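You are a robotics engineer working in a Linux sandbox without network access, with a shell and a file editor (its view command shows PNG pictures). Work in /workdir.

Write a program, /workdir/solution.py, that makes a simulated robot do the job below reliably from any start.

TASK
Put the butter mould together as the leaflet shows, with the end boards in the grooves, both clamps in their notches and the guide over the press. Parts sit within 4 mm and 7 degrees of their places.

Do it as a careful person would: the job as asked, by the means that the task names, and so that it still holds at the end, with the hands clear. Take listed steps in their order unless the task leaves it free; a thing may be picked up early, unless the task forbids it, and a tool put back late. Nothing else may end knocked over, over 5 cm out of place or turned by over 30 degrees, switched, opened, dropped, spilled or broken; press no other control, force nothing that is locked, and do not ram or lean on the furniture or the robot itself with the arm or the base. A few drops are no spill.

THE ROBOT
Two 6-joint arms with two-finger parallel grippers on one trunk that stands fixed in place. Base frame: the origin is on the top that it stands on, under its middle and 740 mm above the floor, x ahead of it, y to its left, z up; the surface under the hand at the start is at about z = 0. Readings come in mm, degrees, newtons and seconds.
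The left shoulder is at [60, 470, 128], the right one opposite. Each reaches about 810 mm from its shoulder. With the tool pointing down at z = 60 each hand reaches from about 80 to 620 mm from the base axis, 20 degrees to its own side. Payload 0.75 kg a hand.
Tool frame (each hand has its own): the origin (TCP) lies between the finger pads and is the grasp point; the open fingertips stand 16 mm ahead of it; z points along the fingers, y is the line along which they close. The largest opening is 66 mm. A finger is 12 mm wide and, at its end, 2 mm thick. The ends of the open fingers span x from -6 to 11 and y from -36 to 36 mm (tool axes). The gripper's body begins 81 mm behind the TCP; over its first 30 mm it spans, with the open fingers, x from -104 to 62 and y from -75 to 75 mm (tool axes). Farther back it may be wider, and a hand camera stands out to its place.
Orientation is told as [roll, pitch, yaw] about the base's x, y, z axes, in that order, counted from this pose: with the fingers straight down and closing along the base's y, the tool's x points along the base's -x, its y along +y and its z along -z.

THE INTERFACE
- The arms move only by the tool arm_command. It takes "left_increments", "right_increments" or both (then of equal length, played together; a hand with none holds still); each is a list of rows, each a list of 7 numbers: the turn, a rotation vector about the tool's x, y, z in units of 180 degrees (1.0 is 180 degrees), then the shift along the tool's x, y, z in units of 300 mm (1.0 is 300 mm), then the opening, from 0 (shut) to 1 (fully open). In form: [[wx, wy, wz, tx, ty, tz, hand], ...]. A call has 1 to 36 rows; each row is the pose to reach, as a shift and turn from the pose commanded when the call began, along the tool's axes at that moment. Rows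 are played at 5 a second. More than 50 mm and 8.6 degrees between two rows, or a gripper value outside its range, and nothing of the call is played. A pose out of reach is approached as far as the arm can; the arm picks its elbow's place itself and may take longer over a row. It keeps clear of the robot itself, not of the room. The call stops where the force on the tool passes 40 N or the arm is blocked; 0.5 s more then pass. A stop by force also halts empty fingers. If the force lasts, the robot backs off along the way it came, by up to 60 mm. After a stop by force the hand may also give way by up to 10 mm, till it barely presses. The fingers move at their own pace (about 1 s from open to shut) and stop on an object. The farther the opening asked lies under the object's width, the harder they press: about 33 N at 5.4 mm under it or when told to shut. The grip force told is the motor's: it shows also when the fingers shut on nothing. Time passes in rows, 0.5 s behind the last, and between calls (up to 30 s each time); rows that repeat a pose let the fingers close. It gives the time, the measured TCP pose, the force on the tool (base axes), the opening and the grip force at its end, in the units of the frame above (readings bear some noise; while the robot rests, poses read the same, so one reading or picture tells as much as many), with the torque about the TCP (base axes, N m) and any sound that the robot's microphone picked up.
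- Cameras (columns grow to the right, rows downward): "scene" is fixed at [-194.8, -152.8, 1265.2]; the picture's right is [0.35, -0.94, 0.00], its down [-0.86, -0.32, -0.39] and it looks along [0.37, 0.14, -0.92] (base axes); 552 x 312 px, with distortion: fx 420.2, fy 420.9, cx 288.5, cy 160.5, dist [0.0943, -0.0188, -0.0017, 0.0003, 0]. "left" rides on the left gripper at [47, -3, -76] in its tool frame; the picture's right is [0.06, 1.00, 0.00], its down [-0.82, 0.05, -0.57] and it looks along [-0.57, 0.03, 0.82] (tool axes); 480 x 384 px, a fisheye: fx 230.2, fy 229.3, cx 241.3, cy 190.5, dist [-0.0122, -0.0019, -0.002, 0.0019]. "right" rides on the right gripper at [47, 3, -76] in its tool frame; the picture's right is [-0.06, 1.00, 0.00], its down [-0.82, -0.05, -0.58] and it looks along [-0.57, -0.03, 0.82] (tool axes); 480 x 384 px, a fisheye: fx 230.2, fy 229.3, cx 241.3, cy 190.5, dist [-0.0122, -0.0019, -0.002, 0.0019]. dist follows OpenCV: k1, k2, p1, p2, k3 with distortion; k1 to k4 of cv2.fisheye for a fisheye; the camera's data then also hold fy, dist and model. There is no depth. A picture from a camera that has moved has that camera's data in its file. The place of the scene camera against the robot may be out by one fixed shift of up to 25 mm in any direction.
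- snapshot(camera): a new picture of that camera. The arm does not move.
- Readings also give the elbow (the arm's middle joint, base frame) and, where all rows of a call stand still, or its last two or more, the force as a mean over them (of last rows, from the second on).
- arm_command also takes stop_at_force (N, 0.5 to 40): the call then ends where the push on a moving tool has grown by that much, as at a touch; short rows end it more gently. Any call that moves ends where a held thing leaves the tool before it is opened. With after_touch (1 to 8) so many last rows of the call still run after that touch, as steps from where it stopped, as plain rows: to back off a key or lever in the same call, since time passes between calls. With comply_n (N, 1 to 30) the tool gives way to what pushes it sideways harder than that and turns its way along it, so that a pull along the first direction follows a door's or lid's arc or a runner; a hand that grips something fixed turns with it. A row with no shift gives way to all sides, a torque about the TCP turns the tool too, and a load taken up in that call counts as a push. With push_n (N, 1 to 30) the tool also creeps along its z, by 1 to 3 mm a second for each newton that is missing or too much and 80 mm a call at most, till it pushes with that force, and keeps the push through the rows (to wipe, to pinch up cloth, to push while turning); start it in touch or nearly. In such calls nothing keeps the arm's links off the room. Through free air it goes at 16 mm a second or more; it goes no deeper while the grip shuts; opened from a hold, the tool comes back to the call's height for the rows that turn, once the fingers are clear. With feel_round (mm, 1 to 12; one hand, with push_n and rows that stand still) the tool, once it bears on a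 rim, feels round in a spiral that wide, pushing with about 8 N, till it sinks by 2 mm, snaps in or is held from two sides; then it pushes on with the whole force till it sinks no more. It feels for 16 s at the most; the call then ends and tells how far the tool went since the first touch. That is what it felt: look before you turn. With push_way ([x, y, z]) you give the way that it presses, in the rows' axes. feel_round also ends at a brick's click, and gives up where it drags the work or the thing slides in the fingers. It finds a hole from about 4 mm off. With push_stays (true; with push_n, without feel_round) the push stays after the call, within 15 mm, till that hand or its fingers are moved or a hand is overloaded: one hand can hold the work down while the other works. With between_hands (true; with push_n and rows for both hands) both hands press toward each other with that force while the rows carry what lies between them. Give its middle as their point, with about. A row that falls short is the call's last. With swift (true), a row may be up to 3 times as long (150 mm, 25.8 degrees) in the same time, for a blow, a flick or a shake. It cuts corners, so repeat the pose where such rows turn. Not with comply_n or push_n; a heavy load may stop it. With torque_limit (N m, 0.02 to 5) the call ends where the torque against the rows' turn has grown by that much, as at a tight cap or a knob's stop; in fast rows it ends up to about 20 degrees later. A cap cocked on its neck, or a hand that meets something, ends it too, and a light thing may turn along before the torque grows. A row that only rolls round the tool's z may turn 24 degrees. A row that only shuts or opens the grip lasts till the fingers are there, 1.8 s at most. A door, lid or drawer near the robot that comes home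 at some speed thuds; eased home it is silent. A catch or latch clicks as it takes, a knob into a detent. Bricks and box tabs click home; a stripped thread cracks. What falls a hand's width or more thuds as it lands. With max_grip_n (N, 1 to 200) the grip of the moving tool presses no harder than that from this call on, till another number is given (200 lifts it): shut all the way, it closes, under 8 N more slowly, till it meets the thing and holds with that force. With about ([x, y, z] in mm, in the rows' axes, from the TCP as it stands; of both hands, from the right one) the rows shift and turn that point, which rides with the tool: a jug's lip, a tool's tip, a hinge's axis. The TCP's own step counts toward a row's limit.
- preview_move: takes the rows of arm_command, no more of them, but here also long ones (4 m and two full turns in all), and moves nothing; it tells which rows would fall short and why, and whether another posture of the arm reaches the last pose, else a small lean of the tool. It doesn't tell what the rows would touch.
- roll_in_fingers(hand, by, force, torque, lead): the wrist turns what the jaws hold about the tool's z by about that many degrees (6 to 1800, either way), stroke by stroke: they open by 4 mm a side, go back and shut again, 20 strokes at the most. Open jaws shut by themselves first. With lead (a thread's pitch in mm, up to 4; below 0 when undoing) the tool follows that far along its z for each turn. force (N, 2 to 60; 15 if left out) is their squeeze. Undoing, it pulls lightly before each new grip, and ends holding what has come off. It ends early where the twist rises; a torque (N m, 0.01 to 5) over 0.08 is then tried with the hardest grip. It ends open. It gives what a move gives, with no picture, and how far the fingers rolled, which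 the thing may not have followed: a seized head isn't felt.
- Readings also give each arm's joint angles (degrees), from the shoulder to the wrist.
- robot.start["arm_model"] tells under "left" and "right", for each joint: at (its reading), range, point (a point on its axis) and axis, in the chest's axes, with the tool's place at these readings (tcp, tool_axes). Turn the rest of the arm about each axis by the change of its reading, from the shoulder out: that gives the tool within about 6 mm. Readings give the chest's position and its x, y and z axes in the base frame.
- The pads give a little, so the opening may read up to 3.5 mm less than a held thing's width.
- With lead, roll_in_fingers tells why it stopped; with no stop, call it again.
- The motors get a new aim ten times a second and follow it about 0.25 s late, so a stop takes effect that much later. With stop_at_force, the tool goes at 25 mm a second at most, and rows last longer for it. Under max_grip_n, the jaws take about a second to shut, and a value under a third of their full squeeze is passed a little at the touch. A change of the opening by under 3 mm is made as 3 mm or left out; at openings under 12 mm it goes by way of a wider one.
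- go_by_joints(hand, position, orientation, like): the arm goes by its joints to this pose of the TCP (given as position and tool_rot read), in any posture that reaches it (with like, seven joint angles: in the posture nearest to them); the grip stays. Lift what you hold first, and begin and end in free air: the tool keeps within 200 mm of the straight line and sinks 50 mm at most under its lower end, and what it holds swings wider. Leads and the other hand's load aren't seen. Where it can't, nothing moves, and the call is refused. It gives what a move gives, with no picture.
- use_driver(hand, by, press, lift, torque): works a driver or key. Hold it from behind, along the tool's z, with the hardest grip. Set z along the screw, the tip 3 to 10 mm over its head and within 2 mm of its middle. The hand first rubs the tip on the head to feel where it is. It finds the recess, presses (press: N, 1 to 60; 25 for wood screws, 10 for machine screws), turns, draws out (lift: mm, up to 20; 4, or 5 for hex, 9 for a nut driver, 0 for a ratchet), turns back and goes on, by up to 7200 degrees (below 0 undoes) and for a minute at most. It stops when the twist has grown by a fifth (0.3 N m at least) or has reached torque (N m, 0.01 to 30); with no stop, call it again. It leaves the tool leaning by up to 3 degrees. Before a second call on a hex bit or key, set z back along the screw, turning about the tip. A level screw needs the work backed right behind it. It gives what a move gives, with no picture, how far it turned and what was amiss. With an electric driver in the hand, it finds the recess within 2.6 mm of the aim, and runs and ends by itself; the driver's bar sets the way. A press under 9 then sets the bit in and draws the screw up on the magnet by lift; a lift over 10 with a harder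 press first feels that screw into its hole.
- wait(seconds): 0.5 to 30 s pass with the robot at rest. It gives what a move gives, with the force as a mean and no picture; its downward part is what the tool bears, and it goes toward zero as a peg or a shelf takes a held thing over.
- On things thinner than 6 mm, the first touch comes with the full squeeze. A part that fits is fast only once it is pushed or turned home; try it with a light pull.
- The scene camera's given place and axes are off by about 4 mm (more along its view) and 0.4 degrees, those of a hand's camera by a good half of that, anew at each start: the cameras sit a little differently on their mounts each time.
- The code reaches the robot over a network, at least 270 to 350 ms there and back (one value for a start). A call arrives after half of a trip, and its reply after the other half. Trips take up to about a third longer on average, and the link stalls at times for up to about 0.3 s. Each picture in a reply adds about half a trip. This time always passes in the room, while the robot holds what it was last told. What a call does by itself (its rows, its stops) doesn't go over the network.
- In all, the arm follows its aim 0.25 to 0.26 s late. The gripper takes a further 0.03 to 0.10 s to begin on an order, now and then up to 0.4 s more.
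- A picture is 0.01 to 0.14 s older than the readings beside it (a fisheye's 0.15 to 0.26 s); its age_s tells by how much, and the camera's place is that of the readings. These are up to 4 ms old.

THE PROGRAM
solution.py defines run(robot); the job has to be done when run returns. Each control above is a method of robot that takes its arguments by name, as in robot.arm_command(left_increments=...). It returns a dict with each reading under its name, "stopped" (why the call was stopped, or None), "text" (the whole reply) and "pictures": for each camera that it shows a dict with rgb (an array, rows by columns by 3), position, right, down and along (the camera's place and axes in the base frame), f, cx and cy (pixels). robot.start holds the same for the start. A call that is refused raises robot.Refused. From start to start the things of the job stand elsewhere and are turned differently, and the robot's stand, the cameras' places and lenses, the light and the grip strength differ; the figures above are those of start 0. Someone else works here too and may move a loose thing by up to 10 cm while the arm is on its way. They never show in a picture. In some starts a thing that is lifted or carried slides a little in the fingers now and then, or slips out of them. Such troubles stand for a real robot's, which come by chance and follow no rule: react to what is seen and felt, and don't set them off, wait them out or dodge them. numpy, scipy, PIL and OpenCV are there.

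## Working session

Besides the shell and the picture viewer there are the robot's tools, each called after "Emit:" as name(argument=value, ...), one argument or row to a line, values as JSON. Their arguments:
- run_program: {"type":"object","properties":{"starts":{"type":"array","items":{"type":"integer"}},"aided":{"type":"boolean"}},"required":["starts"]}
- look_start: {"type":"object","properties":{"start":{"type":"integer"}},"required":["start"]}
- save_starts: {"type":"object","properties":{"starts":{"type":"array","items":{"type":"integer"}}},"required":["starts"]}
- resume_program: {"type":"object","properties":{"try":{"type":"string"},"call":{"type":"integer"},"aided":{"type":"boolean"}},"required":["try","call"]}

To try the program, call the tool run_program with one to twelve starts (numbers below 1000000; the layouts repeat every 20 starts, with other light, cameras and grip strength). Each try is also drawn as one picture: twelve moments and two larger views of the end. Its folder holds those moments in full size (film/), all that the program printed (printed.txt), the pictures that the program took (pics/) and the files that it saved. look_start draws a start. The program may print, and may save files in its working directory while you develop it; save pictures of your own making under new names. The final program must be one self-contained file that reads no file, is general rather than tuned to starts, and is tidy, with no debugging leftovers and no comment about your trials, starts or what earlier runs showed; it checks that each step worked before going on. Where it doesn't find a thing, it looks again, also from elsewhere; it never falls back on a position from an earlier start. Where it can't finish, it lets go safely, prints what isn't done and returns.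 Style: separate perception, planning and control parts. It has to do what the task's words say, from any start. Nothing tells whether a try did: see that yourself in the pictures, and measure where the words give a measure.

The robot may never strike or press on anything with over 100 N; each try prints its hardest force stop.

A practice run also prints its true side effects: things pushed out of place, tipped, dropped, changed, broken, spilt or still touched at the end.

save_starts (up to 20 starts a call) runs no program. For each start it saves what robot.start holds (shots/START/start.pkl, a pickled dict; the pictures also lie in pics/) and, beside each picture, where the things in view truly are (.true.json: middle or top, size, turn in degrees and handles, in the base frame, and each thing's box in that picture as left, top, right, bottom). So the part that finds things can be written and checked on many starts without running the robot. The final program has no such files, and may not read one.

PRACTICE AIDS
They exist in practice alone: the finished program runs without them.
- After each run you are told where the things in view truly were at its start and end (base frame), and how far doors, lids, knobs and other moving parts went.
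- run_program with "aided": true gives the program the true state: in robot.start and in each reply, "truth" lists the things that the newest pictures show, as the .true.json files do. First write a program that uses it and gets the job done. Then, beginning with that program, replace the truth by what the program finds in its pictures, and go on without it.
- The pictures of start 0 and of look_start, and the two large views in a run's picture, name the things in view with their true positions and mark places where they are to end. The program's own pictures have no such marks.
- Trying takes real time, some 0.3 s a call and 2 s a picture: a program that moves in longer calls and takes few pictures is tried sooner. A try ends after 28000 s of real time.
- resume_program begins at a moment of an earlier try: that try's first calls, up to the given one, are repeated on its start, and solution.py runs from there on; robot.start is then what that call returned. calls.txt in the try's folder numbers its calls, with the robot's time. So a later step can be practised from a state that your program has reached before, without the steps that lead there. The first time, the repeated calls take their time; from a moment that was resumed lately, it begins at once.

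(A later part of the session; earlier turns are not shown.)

```bash
cd /workdir; cut -c1-230 runs/010_start21/printed.txt | grep -v "^    #" | head -150
```

```text
  #5 v0 t21 r 1.0s d[-13.8  -8.6   4.1]   |base <9:0.95 7:0.95> [-0.7 -0.5  0.4] 0.2/0
  #8 v1 t33 l 0.8s d[-14.5 -14.3   2. ]   |base <11:0.95 9:0.96> [-0.6 -0.5  0.5] 0.1/0
== move_base []
  #10 v2 t38 l 0.6s d[ 1.2 -2.1 -0.7]   |base <-53:0.09 -10:0.66 4:0.91> [-0.5 -0.4  0.5] 0.1/0
  #13 v3 t51 r 0.9s d[-0.9  0.2 -1.9] SIDE1  |base <13:0.91 12:0.91> [-0.3 -0.8  0.3] 0.1/0
== slide_base []
== take ['base']
  #15 v4 t54 r 0.8s d[ 1.6 -0.1 -0.2] SIDE1  |base <16:0.91 14:0.92> [-0.3 -1.   0.3] 0.2/0
  #24 v5 t70 r 0.7s d[ 1.8 -1.9  1.9]   |base <10:0.97 8:0.97> [-0.8 -1.7  0.5] 0.3/0
== fit_part ['side']
  #28 v6 t86 l 0.6s d[-2.6 -0.1 -0.1]   |side 1 <5:0.83 4:0.83> [-1.5 -0.1 -0.2] 0.2/0
== take ['side 1']
  #30 v7 t89 l 0.3s d[-0.2 -1.6  0. ]   |side 1 <6:0.83 3:0.82> [-1.4 -0.2 -0.1] 0.2/0
  #38 v8 t102 l 0.4s d[-0.7 -1.9  0.1]   |side 1 <3:0.84 1:0.84> [-1.2 -0.9  0.9] 0.8/0 hold [-0.   0.1 65.6] [-0.8  0.1  0.1]
  #41 v9 t114 l 0.6s d[ 1.2 -1.5  0.3]   |base <18:0.99 17:0.99> [-0.9 -1.4  0.3] 0.4/0 |side 1 <-6:0.65 -6:0.70> [-0.3 -2.1  0. ] 0.7/1 hold [ 0.   0.1 65.6] [-0.8  0.4  0.1]
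  #43 v10 t117 l 0.5s d[ 0.7 -1.1  0.2]   |base <21:0.99 18:0.99> [-0.7 -1.5  0.2] 0.4/0 |side 1 <-4:0.68 -3:0.78> [ 0.4 -1.  -0.8] 0.7/0 hold [ 0.1  0.1 66.8] [-0.9 -0.3  0.1]
  #49 v11 t125 l 0.4s d[ 0.4 -0.9  0. ]   |base <20:0.98 17:0.98> [-0.6 -1.6  0.1] 0.3/0 |side 1 <-0:0.79 -3:0.78> [-0.1 -0.8 -0.9] 0.2/0 hold [ 0.2  0.1 66.7] [-0.9 -0.4  0.1]
   -- line_up (9.0,) None off [ 0.2  0.8 12.3] ends [ 0.2  0.9 12.2] [ 0.2  0.8 12.3]
   -- pass_gate (9.0,) False off [1.7 0.6 3.4] ends [1.7 0.9 2.5] [1.7 0.4 4.4]
  #56 v12 t144 l 0.5s d[ 0.6 -1.2 -0. ]   |base <20:0.98 17:0.98> [-0.6 -0.5 -0.2] 0.6/0 |side 1 <-11:0.54 -4:0.75> [ 0.1 -1.1 -1.2] 2.2/2 hold [ 0.6  0.  66.3] [-0.9  1.8 -0.1]
  #58 v13 t147 l 0.7s d[ 0.5 -1.2 -0.4]   |base <21:0.99 18:0.99> [-0.6 -0.4 -0.2] 0.6/0 |side 1 <-2:0.73 -4:0.73> [ 0.7 -0.5 -0.4] 0.7/1 hold [ 0.6 -0.  66.4] [-1.   1.9 -0.1]
  #60 v14 t150 l 0.7s d[ 0.5 -1.   0.1]   |base <20:0.98 18:0.98> [-0.5 -0.6 -0.2] 0.6/0 |side 1 <-1:0.75 -3:0.75> [ 0.3 -0.7 -0.9] 0.8/0 hold [ 0.6 -0.  66.4] [-1.1  2.  -0.1]
   -- line_up (9.0,) None off [ 0.6  0.5 17.7] ends [ 0.6  1.  17.7] [ 0.6 -0.1 17.7]
   -- pass_gate (9.0,) False off [2.9 0.4 3.7] ends [2.9 0.3 2.8] [2.9 0.5 4.6]
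  #67 v15 t170 l 0.5s d[ 0.6 -1.2  0.1]   |base <21:0.99 18:0.99> [-0.6 -0.5 -0.2] 0.6/0 |side 1 <-9:0.62 -5:0.71> [ 0.2 -1.1 -0.1] 2.2/3 hold [ 1.  -0.  65.4] [-1.1  4.  -0.1]
  #69 v16 t173 l 0.6s d[ 0.5 -1.2 -0.2]   |base <21:0.99 18:0.99> [-0.6 -0.6 -0.2] 0.6/0 |side 1 <-1:0.74 -4:0.74> [ 0.2 -1.3 -0.9] 0.7/1 hold [ 1.  -0.1 65.7] [-1.2  4.1 -0.1]
  #71 v17 t175 l 0.4s d[ 0.5 -1.3 -0.1]   |base <21:0.98 18:0.98> [-0.5 -0.7 -0.2] 0.6/0 |side 1 <-1:0.74 -4:0.74> [ 0.8 -1.2 -0.2] 0.9/1 hold [ 1.1 -0.1 65.7] [-1.2  4.2 -0.1]
  #76 v18 t181 l 0.4s d[ 0.6 -1.4  0.3]   |base <21:0.99 18:0.99> [-0.5 -0.7 -0.3] 0.6/0 |side 1 <-0:0.76 -3:0.76> [ 0.7 -1.6 -1. ] 0.6/1 hold [ 1.  -0.1 65.8] [-1.2  4.2 -0.1]
  #78 v19 t184 l 0.5s d[ 0.6 -1.3  0.1]   |base <21:0.99 19:0.99> [-0.4 -0.7 -0.2] 0.5/0 |side 1 <-1:0.76 -3:0.76> [ 0.8 -1.3 -0.4] 0.5/1 hold [ 1.1 -0.1 65.8] [-1.2  4.2 -0.1]
   -- line_up (9.0,) None off [ 0.9  0.1 14.9] ends [ 0.9 -0.3 14.5] [ 0.9  0.5 15.3]
   -- pass_gate (9.0,) False off [0.7 0.8 3.7] ends [0.7 1.  3.2] [0.7 0.6 4.1]
  #87 v20 t206 l 0.6s d[ 0.7 -1.1  0.1]   |base <21:0.99 19:0.99> [-0.5 -0.7 -0.3] 0.6/0 |side 1 <-9:0.59 -5:0.71> [ 0.6 -1.4 -0.4] 1.9/3 hold [ 1.4 -0.  64.8] [-1.2  6.5 -0.2]
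  #89 v21 t209 l 0.6s d[ 0.3 -1.3  0.2]   |base <20:0.99 18:0.99> [-0.5 -0.6 -0.3] 0.6/0 |side 1 <-2:0.72 -4:0.72> [ 0.3 -1.4 -0.9] 0.8/1 hold [ 1.5 -0.  64.9] [-1.2  6.6 -0.2]
  #94 v22 t215 l 0.7s d[ 1.  -1.3 -0.2]   |base <21:0.99 19:0.99> [-0.5 -0.7 -0.3] 0.6/0 |side 1 <-2:0.72 -4:0.73> [ 0.2 -0.9 -0.2] 0.7/1 hold [ 1.5 -0.1 65. ] [-1.3  6.6 -0.2]
  #100 v23 t223 l 0.4s d[ 0.6 -1.4  0.2]   |base <20:0.98 18:0.98> [-0.4 -0.7 -0.4] 0.6/0 |side 1 <-9:0.71 -5:0.72> [ 0.3 -1.3 -1.2] 0.6/1 hold [ 1.5 -0.  68.4] [-1.3  6.6 -0.2]
   -- line_up (9.0,) None off [ 1.1  0.1 11.5] ends [ 1.1 -0.  11.3] [ 1.1  0.3 11.7]
   -- pass_gate (9.0,) False off [0.5 1.  4.1] ends [0.5 1.5 3.3] [0.5 0.6 4.9]
  #107 v24 t243 l 0.6s d[ 1.  -1.1 -0.1]   |base <20:0.97 17:0.97> [-0.4 -0.6 -0.2] 0.6/0 |side 1 <-8:0.61 -5:0.70> [ 0.4 -1.2 -0.2] 1.6/2 hold [ 1.8 -0.1 67.3] [-1.3  8.8 -0.2]
  #108 v25 t243 l 0.5s d[ 0.1 -0.1  0.3]   |base <20:0.99 18:0.99> [-0.4 -0.6 -0.2] 0.6/0 |side 1 <-2:0.70 -5:0.70> [ 0.6 -1.4 -0.9] 1.7/2 hold [ 1.8 -0.1 67.3] [-1.3  8.9 -0.2]
  #113 v26 t251 l 0.7s d[ 0.6 -1.1  0.1]   |base <20:0.98 17:0.97> [-0.3 -0.4 -0.2] 0.6/0 |side 1 <-3:0.70 -5:0.70> [ 0.5 -0.8 -1.3] 0.6/1 hold [ 1.9 -0.  67.7] [-1.3  9.1 -0.3]
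   -- line_up (9.0,) None off [ 0.9  0.3 14.3] ends [ 0.9  0.3 14.2] [ 0.9  0.3 14.3]
   -- pass_gate (9.0,) False off [1.4 1.  3.6] ends [1.4 1.1 2.8] [1.4 0.8 4.4]
  #120 v27 t271 l 0.9s d[ 0.7 -1.4  0.1]   |base <20:0.99 18:0.99> [-0.4 -0.4  0. ] 0.5/0 |side 1 <-8:0.60 -8:0.64> [ 0.5 -1.6 -0.4] 2.2/3 hold [ 2.1 -0.  66.7] [-1.4 11.2 -0.2]
Setback: the side 1 doesn't go in
== put_down []
  #123 v28 t282 l 0.3s d[ 0.5  0.2 -0.8]   |side 1 <2:0.84 1:0.85> [ 1.   0.  -0.5] 1.8/2 hold [ 2.3 -0.  66.7] [-0.9 11.7 -0.1]
  #125 v29 t285 l 0.4s d[ 0.5 -1.1 -0.3]   |side 1 <5:0.84 3:0.84> [ 0.6 -0.4 -1.2] 0.6/1 hold [ 2.2 -0.  66.6] [-0.8 11.9 -0.1]
  #131 v30 t295 l 0.5s d[ 0.6 -1.1  0.9]   |side 1 <16:0.93 14:0.93> [ 0.6  0.1 -1.1] 0.7/0
  #134 v31 t307 r 0.5s d[ 1.  -0.1 -0.3]   |base <10:0.95 7:0.95> [-0.6 -1.1  0.3] 0.5/0
  #137 v32 t318 l 0.5s d[-0.1 -1.7  0.8]   |base <13:0.99 11:0.99> [-0.7 -0.6  0.4] 0.4/0
== fit_part ['side']
  #139 v33 t322 l 1.4s d[ 1.3 -0.4 -0.5] END1  |side 1 <14:0.95 12:0.95> [-0.3  0.3 -0.7] 0.1/0
== take ['side 1']
  #141 v34 t326 l 0.6s d[ 0.5 -0.7 -0.2]   |side 1 <14:0.93 11:0.93> [-0.2  0.4 -0.7] 0.1/0
  #146 v35 t336 l 0.5s d[ 0.4 -1.2  0.1]   |side 1 <8:0.91 5:0.90> [ 0.3  0.7 -0.7] 0.6/1 hold [-0.5 -0.1 67.3] [0.1 0.3 0.2]
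  #148 v36 t344 l 0.5s d[ 0.3 -2.   0.3]   |base <16:0.98 14:0.98> [-0.7 -0.7  0. ] 0.2/0 |side 1 <-12:0.50 -10:0.66> [-0.5 -4.9  0.3] 2.8/0 hold [-2.   0.1 71.8] [ 0.1  2.7 -0.1]
  #150 v37 t346 l 0.5s d[ 0.6 -1.3  0.1]   |base <17:0.98 15:0.98> [-0.6 -0.8  0. ] 0.1/0 |side 1 <-8:0.61 -4:0.75> [-0.  -1.4 -0. ] 3.7/3 hold [-0.8  0.  72.6] [ 0. -1.  0.]
  #154 v38 t352 l 0.6s d[ 0.8 -1.2  0.3]   |base <20:0.99 17:0.99> [-0.6 -0.9 -0. ] 0.2/0 |side 1 <0:0.77 -3:0.77> [-0.6 -1.2 -0.6] 0.4/1 hold [-0.7  0.  72.7] [-0.  -0.9 -0. ]
  #157 v39 t356 l 0.6s d[ 0.6 -0.8  0.2]   |base <20:0.99 17:0.99> [-0.6 -0.8 -0. ] 0.3/0 |side 1 <1:0.77 -2:0.77> [ 0.2 -1.1  0.1] 0.5/1 hold [-0.7  0.  72.9] [-0.1 -0.8 -0. ]
   -- line_up (9.0,) None off [ 0.1  0.3 16.4] ends [ 0.1  0.5 16.1] [ 0.1  0.1 16.6]
   -- pass_gate (9.0,) False off [2.9 0.5 3.9] ends [2.9 0.8 2.9] [2.9 0.2 5. ]
  #164 v40 t376 l 0.7s d[ 0.5 -1.2  0.3]   |base <20:0.99 17:0.99> [-0.6 -0.8 -0.1] 0.5/0 |side 1 <-7:0.60 -5:0.70> [-0.4 -1.  -0.5] 1.8/3 hold [-0.5  0.  72.2] [-0.2  0.8 -0.1]
  #166 v41 t379 l 0.4s d[ 0.6 -1.1  0.2]   |base <19:0.99 17:0.99> [-0.6 -0.7 -0.1] 0.5/0 |side 1 <-2:0.73 -4:0.72> [-0.2 -0.8 -0.9] 0.7/1 hold [-0.3  0.  72.6] [-0.3  1.1 -0.1]
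  #168 v42 t382 l 0.8s d[ 0.7 -1.3  0.2]   |base <20:0.99 18:0.99> [-0.5 -0.8 -0.1] 0.5/0 |side 1 <-2:0.72 -4:0.73> [ 0.6 -0.8 -0.1] 0.8/0 hold [-0.4  0.  72.7] [-0.5  1.1 -0.1]
  #174 v43 t390 l 0.4s d[ 0.4 -1.  -0. ]   |base <20:0.98 18:0.98> [-0.6 -0.8 -0.2] 0.5/0 |side 1 <-0:0.77 -3:0.77> [ 0.6 -0.9 -0.5] 0.8/0 hold [-0.3  0.  72.7] [-0.6  1.1 -0.1]
   -- line_up (9.0,) None off [-0.4  0.8 13. ] ends [-0.4  0.7 13.5] [-0.4  0.8 12.5]
   -- pass_gate (9.0,) True off [-0.3  0.1 -0.3] ends [-0.3  0.1 -0.6] [-0.3  0.1  0.1]
  #180 v44 t405 l 0.7s d[ 0.4 -1.3 -0.1]   |base <21:0.98 19:0.98> [-0.6 -1.2 -0.3] 0.4/0 |side 1 <-3:0.72 -5:0.72> [ 0.6 -0.8 -1.1] 0.7/0 hold [-0.1  0.1 72.7] [-0.7  1.2 -0.1]
   -- push_home () True off [-0.7  0.8 -0.6] ends [-0.7  1.5 -1.4] [-0.7  0.1  0.2]
  #185 v45 t413 l 0.7s d[ 0.4 -1.3  0.1]   |base <18:0.92 16:0.92> [-0.7 -1.  -0.2] 0.4/0
side 1: 0.4 mm and 0.4 degrees from its seat
== fit_part ['side']
  #187 v46 t421 l 0.5s d[-0.5 -2.2 -1.5]   |side 2 <8:0.86 6:0.86> [-1.5 -0.4  0.2] 0.5/0
== take ['side 2']
  #189 v47 t424 l 0.4s d[-0.7 -1.6 -0.3]   |side 2 <8:0.88 5:0.87> [-1.3 -0.5  0.1] 0.6/0
  #194 v48 t433 l 0.5s d[-0.8 -1.8  0.1]   |side 2 <7:0.94 6:0.94> [-1.6 -1.1 -0.2] 0.9/1 hold [ 1.3  0.4 67.1] [  0.1  -5.7 179.9]
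  #197 v49 t447 l 0.7s d[ 0.7 -0.6  0.5]   |base <1:0.85 -1:0.85> [-0.3 -1.3 -0.8] 0.5/0 |side 2 <-26:0.84 6:0.94> [ 0.2 -0.7 -1.3] 1.5/2 hold [ 1.5  0.3 71.8] [   0.2   -5.9 -179.8]
  #199 v50 t449 l 0.8s d[ 0.5 -0.8 -0.1]   |base <5:0.83 3:0.83> [-0.4 -1.2 -0.8] 0.5/0 |side 2 <9:0.93 6:0.94> [-0.1 -0.4 -1.6] 0.5/1 hold [ 1.5  0.2 71.7] [   0.4   -6.  -179.8]
  #205 v51 t457 l 0.8s d[ 0.3 -0.7 -0.4]   |base <3:0.82 1:0.82> [-0.5 -1.1 -0.8] 0.6/0 |side 2 <9:0.93 6:0.93> [ 0.4  0.1 -1.1] 0.6/1 hold [ 1.5  0.2 71.7] [   0.5   -6.  -179.8]
   -- line_up (9.0,) None off [ 0.  -0.3 14.3] ends [ 0.  -0.3 14.3] [ 0.  -0.4 14.3]
   -- pass_gate (9.0,) False off [-0.7 -1.9  2.6] ends [-0.7 -1.6  3.4] [-0.7 -2.1  1.8]
  #212 v52 t478 l 1.5s d[ 0.3 -0.9  0.5]   |base <-4:0.80 -6:0.80 -8:0.78> [ 0.4 -0.4 -0.4] 1.2/0 |side 2 <-6:0.80 4:0.92> [ 0.4  0.9 -1.3] 2.1/2 hold [ 0.6  0.3 70.6] [   0.4   -3.7 -179.5]
  #214 v53 t481 l 0.6s d[ 0.4 -1.1  0.2]   |base <5:0.85 3:0.85> [ 0.4 -0.6 -0.6] 1.3/0 |side 2 <7:0.87 5:0.88> [-0.   0.3 -0.5] 1.1/1 hold [ 0.6  0.3 70.6] [   0.5   -3.6 -179.5]
  #218 v54 t487 l 0.7s d[ 0.6 -1.5  0.3]   |base <8:0.88 6:0.88> [ 0.4 -0.6 -0.8] 1.4/0 |side 2 <8:0.91 7:0.92> [ 0.7 -0.  -0.7] 1.5/1 hold [ 0.6  0.2 70.4] [   0.5   -3.3 -179.5]
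  #222 v55 t492 l 0.7s d[ 0.4 -1.2 -0.2]   |base <7:0.87 5:0.87> [ 0.4 -0.6 -0.8] 1.5/0 |side 2 <8:0.91 6:0.91> [ 0.2  0.4 -1. ] 1.2/1 hold [ 0.6  0.2 70.4] [   0.5   -3.3 -179.5]
   -- line_up (9.0,) None off [-1.4  0.2 12.7] ends [-1.4  0.4 12.7] [-1.4 -0.1 12.7]
   -- pass_gate (9.0,) False off [-1.8  0.4  3.1] ends [-1.8  0.9  3.4] [-1.8 -0.1  2.8]
  #229 v56 t512 l 0.7s d[ 0.4 -1.3  0.1]   |base <5:0.86 2:0.86> [ 0.5 -0.6 -0.7] 1.6/0 |side 2 <-5:0.76 3:0.90> [-0.   0.2 -0.8] 2.8/3 hold [-0.   0.2 70.7] [   0.6   -0.6 -179.7]
  #231 v57 t515 l 0.7s d[ 0.3 -1.   0.2]   |base <7:0.87 5:0.87> [ 0.4 -0.4 -0.6] 1.7/0 |side 2 <7:0.90 5:0.90> [-0.3 -0.1 -1. ] 1.7/2 hold [ 0.   0.2 70.6] [   0.6   -0.4 -179.7]
  #234 v58 t519 l 0.5s d[ 0.6 -1.3  0.1]   |base <10:0.87 8:0.87> [ 0.5 -0.5 -0.7] 1.7/0 |side 2 <7:0.88 5:0.88> [ 0.1 -0.2 -1.2] 1.5/2 hold [ 0.   0.2 70.6] [   0.7   -0.4 -179.7]
   -- line_up (9.0,) None off [-0.7  0.2 14.3] ends [-0.7  0.1 13.9] [-0.7  0.4 14.7]
   -- pass_gate (9.0,) False off [-3.   0.3  2.6] ends [-3.   0.6  3.4] [-3.  -0.   1.9]
  #241 v59 t539 l 0.8s d[ 0.5 -1.3  0.2]   |base <11:0.90 9:0.90> [ 0.6 -0.6 -0.6] 1.8/0 |side 2 <-5:0.77 1:0.84> [ 0.4  0.4 -0.6] 2.8/3 hold [-0.5  0.2 69.7] [   0.8    2.3 -179.8]
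  #242 v60 t539 l 0.8s d[ 0.2 -0.2  0.4]   |base <11:0.89 8:0.89> [ 0.7 -0.5 -0.6] 1.9/0 |side 2 <6:0.87 3:0.87> [ 0.5  0.3 -1.2] 2.7/3 hold [-0.5  0.2 69.7] [   0.9    2.2 -179.8]
  #246 v61 t547 l 0.9s d[ 0.6 -1.2  0.4]   |base <10:0.89 8:0.89> [ 0.6 -0.5 -0.6] 1.9/0 |side 2 <7:0.91 4:0.91> [-0.3  0.3 -0.4] 1.8/2 hold [-0.5  0.2 69.8] [   1.1    2.1 -179.8]
   -- line_up (9.0,) None off [-0.2 -0.5 11.9] ends [-0.2 -0.3 12. ] [-0.2 -0.8 11.9]
   -- pass_gate (9.0,) False off [-1.6  0.6  2.8] ends [-1.6  0.9  3.1] [-1.6  0.3  2.5]
  #253 v62 t567 l 0.9s d[ 0.5 -1.2 -0.1]   |base <8:0.87 5:0.87> [ 0.6 -0.4 -0.4] 2.0/0 |side 2 <-7:0.75 1:0.83> [ 0.4  0.3 -0.5] 2.6/3 hold [-1.1  0.2 69.2] [   1.2    5.4 -179.9]
  #255 v63 t570 l 0.8s d[ 0.4 -0.8 -0. ]   |base <5:0.87 3:0.87> [ 0.8 -0.4 -0.3] 1.8/0 |side 2 <5:0.89 4:0.89> [-0.1 -0.5 -0.3] 1.8/3 hold [-1.1  0.2 69.1] [   1.2    5.9 -179.9]
  #261 v64 t580 l 0.8s d[ 0.8 -1.  -0. ]   |base <10:0.89 8:0.89> [ 0.6 -0.4 -0.4] 1.9/0 |side 2 <5:0.89 3:0.88> [-0.2 -0.2 -0.9] 2.0/3 hold [-1.1  0.2 69.3] [   1.3    5.5 -179.8]
  #263 v65 t583 l 0.6s d[ 0.4 -1.2  0.4]   |base <11:0.90 9:0.90> [ 0.6 -0.2 -0.3] 1.9/0 |side 2 <5:0.87 3:0.88> [ 0.2  0.6 -0.9] 1.8/3 hold [-1.1  0.1 69.3] [   1.3    5.5 -179.8]
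  #267 v66 t588 l 0.6s d[ 0.7 -1.3 -0.2]   |base <11:0.89 9:0.89> [ 0.6 -0.3 -0.4] 1.9/0 |side 2 <5:0.88 3:0.87> [-0.3  0.3 -0.1] 2.0/3 hold [-1.1  0.1 69.3] [   1.4    5.5 -179.8]
   -- line_up (9.0,) None off [-1.3 -0.6 16. ] ends [-1.3 -0.9 16.1] [-1.3 -0.4 15.9]
   -- pass_gate (9.0,) True off [ 1.3 -0.7  2.3] ends [ 1.3 -0.5  2.4] [ 1.3 -0.8  2.2]
  #272 v67 t601 l 0.8s d[ 0.4 -1.1 -0.2]   |base <8:0.89 6:0.89> [-0.3 -0.2 -0.4] 1.8/0 |side 2 <-4:0.80 1:0.85> [-0.5 -0.5  0.6] 3.6/4 hold [-1.6  0.2 67.9] [   1.6    9.3 -179.6]
Setback: the left arm can't reach there
== put_down []
  #276 v68 t615 l 0.2s d[ 1.  -1.2 -0.7]   |side 2 <-1:0.86 3:0.87> [-0.5  2.  -0.2] 2.5/3 hold [-4.2 -0.1 67.5] [   1.3   11.3 -179.5]
   TEXT time: 617.6 | left_position: [379.5, 122.8, 101.6] | left_tool_rot: [1.4, 13.5, -87.5] | left_wrist_force: [-1.1, 1.2, 2.7] | left_moment: [0.09, 0.19, -0.01] | left_grip_width: 0.0 | left_gripper_force: 24.5 | left_joint 
Setback: the left arm was stopped: stopped in row 7 (left hand): the held thing left the tool; the commanded pose is now the measured one
== fit_part ['side']
== find_again ['side 2']
  #285 v69 t636 r 0.4s d[0.9 1.2 0.7]  
  #288 v70 t650 l 0.3s d[-0.2 -0.9  2.4]  
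  #291 v71 t661 r 0.4s d[-3.   0.6 -0.3]  
  #293 v72 t666 r 1.1s d[ 1.2 -1.2  0.7] SIDE1 
== set_aside ['side 2']
Setback: there is no way to take the side 2
== fit_part ['side']
== set_aside ['side 2']
Setback: there is no way to take the side 2
== fit_part ['side']
== set_aside ['side 2']
Setback: there is no way to take the side 2
== fit_part ['side']
== set_aside ['side 2']
Setback: there is no way to take the side 2
== fit_part ['side']
== set_aside ['side 2']
Setback: there is no way to take the side 2
Not in place: side -y, end -x, end +x, clamp -x, clamp +x, press, guide
```

View /workdir/runs/010_start21/film.png

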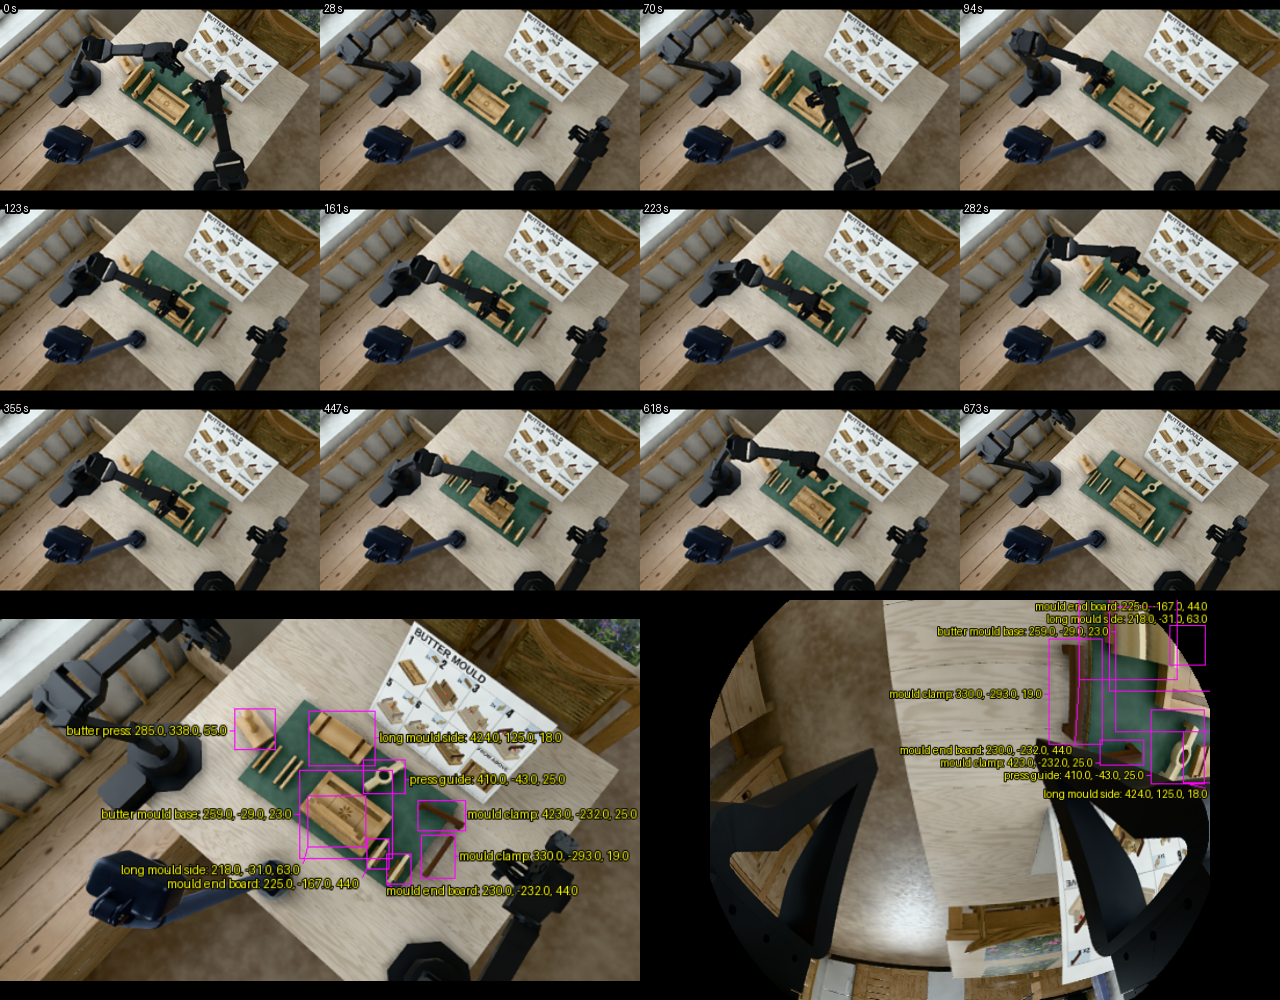

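```bash
cd /workdir; cut -c1-200 runs/010_start21/printed.txt | awk '/#41 /,/#70 /' ; echo ......; cut -c1-200 runs/010_start21/printed.txt | awk '/#174 /,/#186 /'; echo ....;  cut -c1-200 runs/010_start21/printed.txt | awk '/#267 /,/#281 /'
```

```text
  #41 v9 t114 l 0.6s d[ 1.2 -1.5  0.3]   |base <18:0.99 17:0.99> [-0.9 -1.4  0.3] 0.4/0 |side 1 <-6:0.65 -6:0.70> [-0.3 -2.1  0. ] 0.7/1 hold [ 0.   0.1 65.6] [-0.8  0.4  0.1]
    #42 l n3 at[209.9 -34.1 110.8] miss[ 1.9 -0.3 -0.9][ 0.  -0.1  0. ] F[  5.8 -19.1   1.3] w13.3
  #43 v10 t117 l 0.5s d[ 0.7 -1.1  0.2]   |base <21:0.99 18:0.99> [-0.7 -1.5  0.2] 0.4/0 |side 1 <-4:0.68 -3:0.78> [ 0.4 -1.  -0.8] 0.7/0 hold [ 0.1  0.1 66.8] [-0.9 -0.3  0.1]
    #44 l n2 at[208.8 -33.1 110.1] miss[0.6 1.2 0.7][ 0.2 -0.   0.2] F[  5.7 -18.9  -0.2] w13.3
    #45 l n1 at[207.3 -33.9 110.4] miss[-0.9  0.5  2.5][-0.  -0.   0.1] F[  5.3 -14.9   0.3] w13.3
    #46 l n2 at[207.3 -33.9 110. ] miss[-0.9  0.5  3.3][-0.  -0.   0.1] F[ 3.  -8.9 -1.2] w13.3
    #47 l n2 at[210.4 -33.6 107.9] miss[2.2 0.8 1.1][-0.3 -0.1  0.1] F[  4.  -12.7   1.8] w13.3
    #48 l n1 at[208.9 -33.8 104.8] miss[ 0.7  0.5 -1.9][ 0.1  0.2 -0. ] F[-3.  10.6 -2.7] w13.3
  #49 v11 t125 l 0.4s d[ 0.4 -0.9  0. ]   |base <20:0.98 17:0.98> [-0.6 -1.6  0.1] 0.3/0 |side 1 <-0:0.79 -3:0.78> [-0.1 -0.8 -0.9] 0.2/0 hold [ 0.2  0.1 66.7] [-0.9 -0.4  0.1]
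   -- line_up (9.0,) None off [ 0.2  0.8 12.3] ends [ 0.2  0.9 12.2] [ 0.2  0.8 12.3]
    #50 l n7T at[209.2 -36.6  97.3] miss[ 0.8 -2.   5.7][-0.4 -0.   0. ] F[0.8 0.2 5.6] w13.3
    #51 l n12T at[208.8 -36.5  96.6] miss[ 0.4 -1.9  5. ][-0.4 -0.1  0. ] F[-3.   8.4  3.4] w13.3
    #52 l n12T at[208.9 -36.4  96.4] miss[ 0.5 -1.8  4.8][-0.6 -0.2 -0.1] F[ 1.2 -2.3  6.6] w13.3
    #53 l n12T at[208.9 -35.6  96.1] miss[ 0.5 -1.   4.5][-0.5 -0.4 -0.3] F[-2.7  8.6  2.9] w13.3
    #54 l n12T at[208.7 -35.6  96. ] miss[ 0.3 -1.   4.4][-0.6 -0.3 -0.2] F[-0.9  3.4  5. ] w13.3
   -- pass_gate (9.0,) False off [1.7 0.6 3.4] ends [1.7 0.9 2.5] [1.7 0.4 4.4]
    #55 l n5 at[208.5 -35.3 116. ] miss[-0.2  0.3 -4.6][ 0.7  0.2 -0. ] F[ 0.7 -0.3 -6.8] w13.3
  #56 v12 t144 l 0.5s d[ 0.6 -1.2 -0. ]   |base <20:0.98 17:0.98> [-0.6 -0.5 -0.2] 0.6/0 |side 1 <-11:0.54 -4:0.75> [ 0.1 -1.1 -1.2] 2.2/2 hold [ 0.6  0.  66.3] [-0.9  1.8 -0.1]
    #57 l n4 at[208.1 -35.7 113.4] miss[ 0.2 -0.2  1.7][-0.4 -0.1 -0.3] F[-5.1 16.9 -3.7] w13.3
  #58 v13 t147 l 0.7s d[ 0.5 -1.2 -0.4]   |base <21:0.99 18:0.99> [-0.6 -0.4 -0.2] 0.6/0 |side 1 <-2:0.73 -4:0.73> [ 0.7 -0.5 -0.4] 0.7/1 hold [ 0.6 -0.  66.4] [-1.   1.9 -0.1]
    #59 l n2 at[207.7 -35.3 109.4] miss[-0.2  0.1  0.2][ 0.1 -0.1 -0.3] F[-3.2 12.1 -3.1] w13.3
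  #60 v14 t150 l 0.7s d[ 0.5 -1.   0.1]   |base <20:0.98 18:0.98> [-0.5 -0.6 -0.2] 0.6/0 |side 1 <-1:0.75 -3:0.75> [ 0.3 -0.7 -0.9] 0.8/0 hold [ 0.6 -0.  66.4] [-1.1  2.  -0.1]
   -- line_up (9.0,) None off [ 0.6  0.5 17.7] ends [ 0.6  1.  17.7] [ 0.6 -0.1 17.7]
    #61 l n10T at[208.6 -37.7  95.8] miss[ 0.3 -2.1  5. ][-0.3 -0.3  0.1] F[  3.9 -11.    9.9] w13.3
    #62 l n12T at[208.6 -37.4  95.8] miss[ 0.4 -1.8  5. ][-0.5 -0.2  0.2] F[-3.8 13.8 -0.2] w13.3
    #63 l n12T at[208.8 -36.7  95.7] miss[ 0.6 -1.1  4.9][-0.6  0.  -0. ] F[-4.4 12.9 -0.6] w13.3
    #64 l n12T at[208.2 -36.8  95.6] miss[-0.1 -1.2  4.8][-0.5 -0.5  0. ] F[-4.5 13.8 -0.3] w13.3
    #65 l n12T at[208.5 -37.8  95.5] miss[ 0.3 -2.2  4.7][-0.5 -0.3  0. ] F[-5.4 15.2 -1.6] w13.3
   -- pass_gate (9.0,) False off [2.9 0.4 3.7] ends [2.9 0.3 2.8] [2.9 0.5 4.6]
    #66 l n5 at[208.5 -37.7 119.3] miss[ 0.   0.2 -0.4][ 0.2  0.2 -0.1] F[ 3.  -8.9 -2. ] w13.3
  #67 v15 t170 l 0.5s d[ 0.6 -1.2  0.1]   |base <21:0.99 18:0.99> [-0.6 -0.5 -0.2] 0.6/0 |side 1 <-9:0.62 -5:0.71> [ 0.2 -1.1 -0.1] 2.2/3 hold [ 1.  -0.  65.4] [-1.1  4.  -0.1]
    #68 l n3 at[207.7 -35.8 111.9] miss[-0.3  0.1  1.1][-0.2 -0.2 -0. ] F[-4.4 17.1 -4.6] w13.3
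  #69 v16 t173 l 0.6s d[ 0.5 -1.2 -0.2]   |base <21:0.99 18:0.99> [-0.6 -0.6 -0.2] 0.6/0 |side 1 <-1:0.74 -4:0.74> [ 0.2 -1.3 -0.9] 0.7/1 hold [ 1.  -0.1 65.7] [-1.2  4.1 -0.1]
    #70 l n2 at[208.3 -35.8 110.5] miss[0.2 0.2 2. ][-0.2 -0.3 -0.1] F[-1.3  3.   1.7] w13.3
......
  #174 v43 t390 l 0.4s d[ 0.4 -1.  -0. ]   |base <20:0.98 18:0.98> [-0.6 -0.8 -0.2] 0.5/0 |side 1 <-0:0.77 -3:0.77> [ 0.6 -0.9 -0.5] 0.8/0 hold [-0.3  0.  72.7] [-0.6  1.1 -0.1]
   -- line_up (9.0,) None off [-0.4  0.8 13. ] ends [-0.4  0.7 13.5] [-0.4  0.8 12.5]
    #175 l n8T at[208.8 -32.3 101.9] miss[-0.2  1.8  4.8][ 0.2 -0.3 -0. ] F[ 2.1 -5.5 13.9] w13.3
    #176 l n12T at[209.1 -33.1 101.9] miss[0.1 1.  4.7][-0.2 -0.2 -0. ] F[-3.   8.   2.5] w13.3
    #177 l n12T at[209.3 -33.1 101.8] miss[0.4 1.  4.7][-0.2 -0.   0. ] F[-2.8  9.5  2.8] w13.3
    #178 l n12T at[208.9 -33.5  97.9] miss[-0.1  0.6  0.7][-0.2 -0.1  0. ] F[-2.3  5.9 -0.2] w13.3
   -- pass_gate (9.0,) True off [-0.3  0.1 -0.3] ends [-0.3  0.1 -0.6] [-0.3  0.1  0.1]
    #179 l n1T at[208.9 -33.6  97.7] miss[-0.1  0.5  2.5][-0.2 -0.1  0. ] F[-3.5 11.1 -0.1] w13.3
  #180 v44 t405 l 0.7s d[ 0.4 -1.3 -0.1]   |base <21:0.98 19:0.98> [-0.6 -1.2 -0.3] 0.4/0 |side 1 <-3:0.72 -5:0.72> [ 0.6 -0.8 -1.1] 0.7/0 hold [-0.1  0.1 72.7] [-0.7  1.2 -0.1]
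   -- push_home () True off [-0.7  0.8 -0.6] ends [-0.7  1.5 -1.4] [-0.7  0.1  0.2]
    #182 opening 24 -> 24.3 f0.1 at[209.  -33.6  99.1]
    #183 l n6 at[209.7 -33.4 140.4] miss[ 0.7  0.2 -0.7][ 0.1 -0.1  0.1] F[-3.3  7.8 -4.8] w24.3
    #184 l n2 at[209.3 -32.3 152. ] miss[-0.5  1.1 -3.4][0.2 0.  0. ] F[-5.4 14.2 -5.5] w65.5
  #185 v45 t413 l 0.7s d[ 0.4 -1.3  0.1]   |base <18:0.92 16:0.92> [-0.7 -1.  -0.2] 0.4/0
side 1: 0.4 mm and 0.4 degrees from its seat
== fit_part ['side']
    #186 l n27 at[244.6 237.2 141.5] miss[-0.  -1.6  6.2][-1.  -0.1 -0.1] F[-0.1  0.3  3.1] w65.5
....
  #267 v66 t588 l 0.6s d[ 0.7 -1.3 -0.2]   |base <11:0.89 9:0.89> [ 0.6 -0.3 -0.4] 1.9/0 |side 2 <5:0.88 3:0.87> [-0.3  0.3 -0.1] 2.0/3 hold [-1.1  0.1 69.3] [   1.4    5.5 -179.8]
   -- line_up (9.0,) None off [-1.3 -0.6 16. ] ends [-1.3 -0.9 16.1] [-1.3 -0.4 15.9]
    #268 l n9T at[294.  -32.4  98.7] miss[0.2 1.9 3.6][-0.1  0.2  0.2] F[  3.9 -11.7  14. ] w13.3
    #269 l n12T at[294.1 -32.8  98.7] miss[0.3 1.5 3.5][ 0.2  0.1 -0. ] F[  4.4 -11.7  14.9] w13.3
    #270 l n12T at[294.2 -32.9  98.5] miss[0.4 1.4 3.4][-0.1 -0.1 -0.1] F[  5.3 -12.3  14.7] w13.3
   -- pass_gate (9.0,) True off [ 1.3 -0.7  2.3] ends [ 1.3 -0.5  2.4] [ 1.3 -0.8  2.2]
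    #271 l n2T at[294.1 -32.9  98.7] miss[0.2 1.4 5.6][-0.1 -0.1 -0.1] F[-3.9  8.4  7.6] w13.3
  #272 v67 t601 l 0.8s d[ 0.4 -1.1 -0.2]   |base <8:0.89 6:0.89> [-0.3 -0.2 -0.4] 1.8/0 |side 2 <-4:0.80 1:0.85> [-0.5 -0.5  0.6] 3.6/4 hold [-1.6  0.2 67.9] [   1.6    9.3 -179.6]
    #273 l n12T at[292.  -31.7  92.6] miss[-1.4  0.9  2. ][ 0.2  0.2 -0.2] F[-0.9  3.1  4.5] w13.3
Setback: the left arm can't reach there
    #274 opening 0 -> 13.3 f32.9 at[292.1 -31.7  92.6]
== put_down []
    #275 l n28 at[374.3 116.6 122.2] miss[-0.2  2.3  1.5][-0.6  0.3  0.3] F[ 1.7 -1.8  3.1] w13.3
  #276 v68 t615 l 0.2s d[ 1.  -1.2 -0.7]   |side 2 <-1:0.86 3:0.87> [-0.5  2.  -0.2] 2.5/3 hold [-4.2 -0.1 67.5] [   1.3   11.3 -179.5]
   TEXT time: 617.6 | left_position: [379.5, 122.8, 101.6] | left_tool_rot: [1.4, 13.5, -87.5] | left_wrist_force: [-1.1, 1.2, 2.7] | left_moment: [0.09, 0.19, -0.01] | left_grip_width: 0.0 | left_gri
Setback: the left arm was stopped: stopped in row 7 (left hand): the held thing left the tool; the commanded pose is now the measured one
    #278 opening 0 -> 0.0 f24.3 at[373.2 112.   99.3]
    #280 opening 11 -> 11.1 f0.0 at[373.6 111.5  98.8]
    #281 l n7 at[373.2 111.7 135.6] miss[-0.5  0.3 -5.2][ 0.5  0.4 -0.2] F[ 0.7 -0.6 -5.3] w11.1
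```

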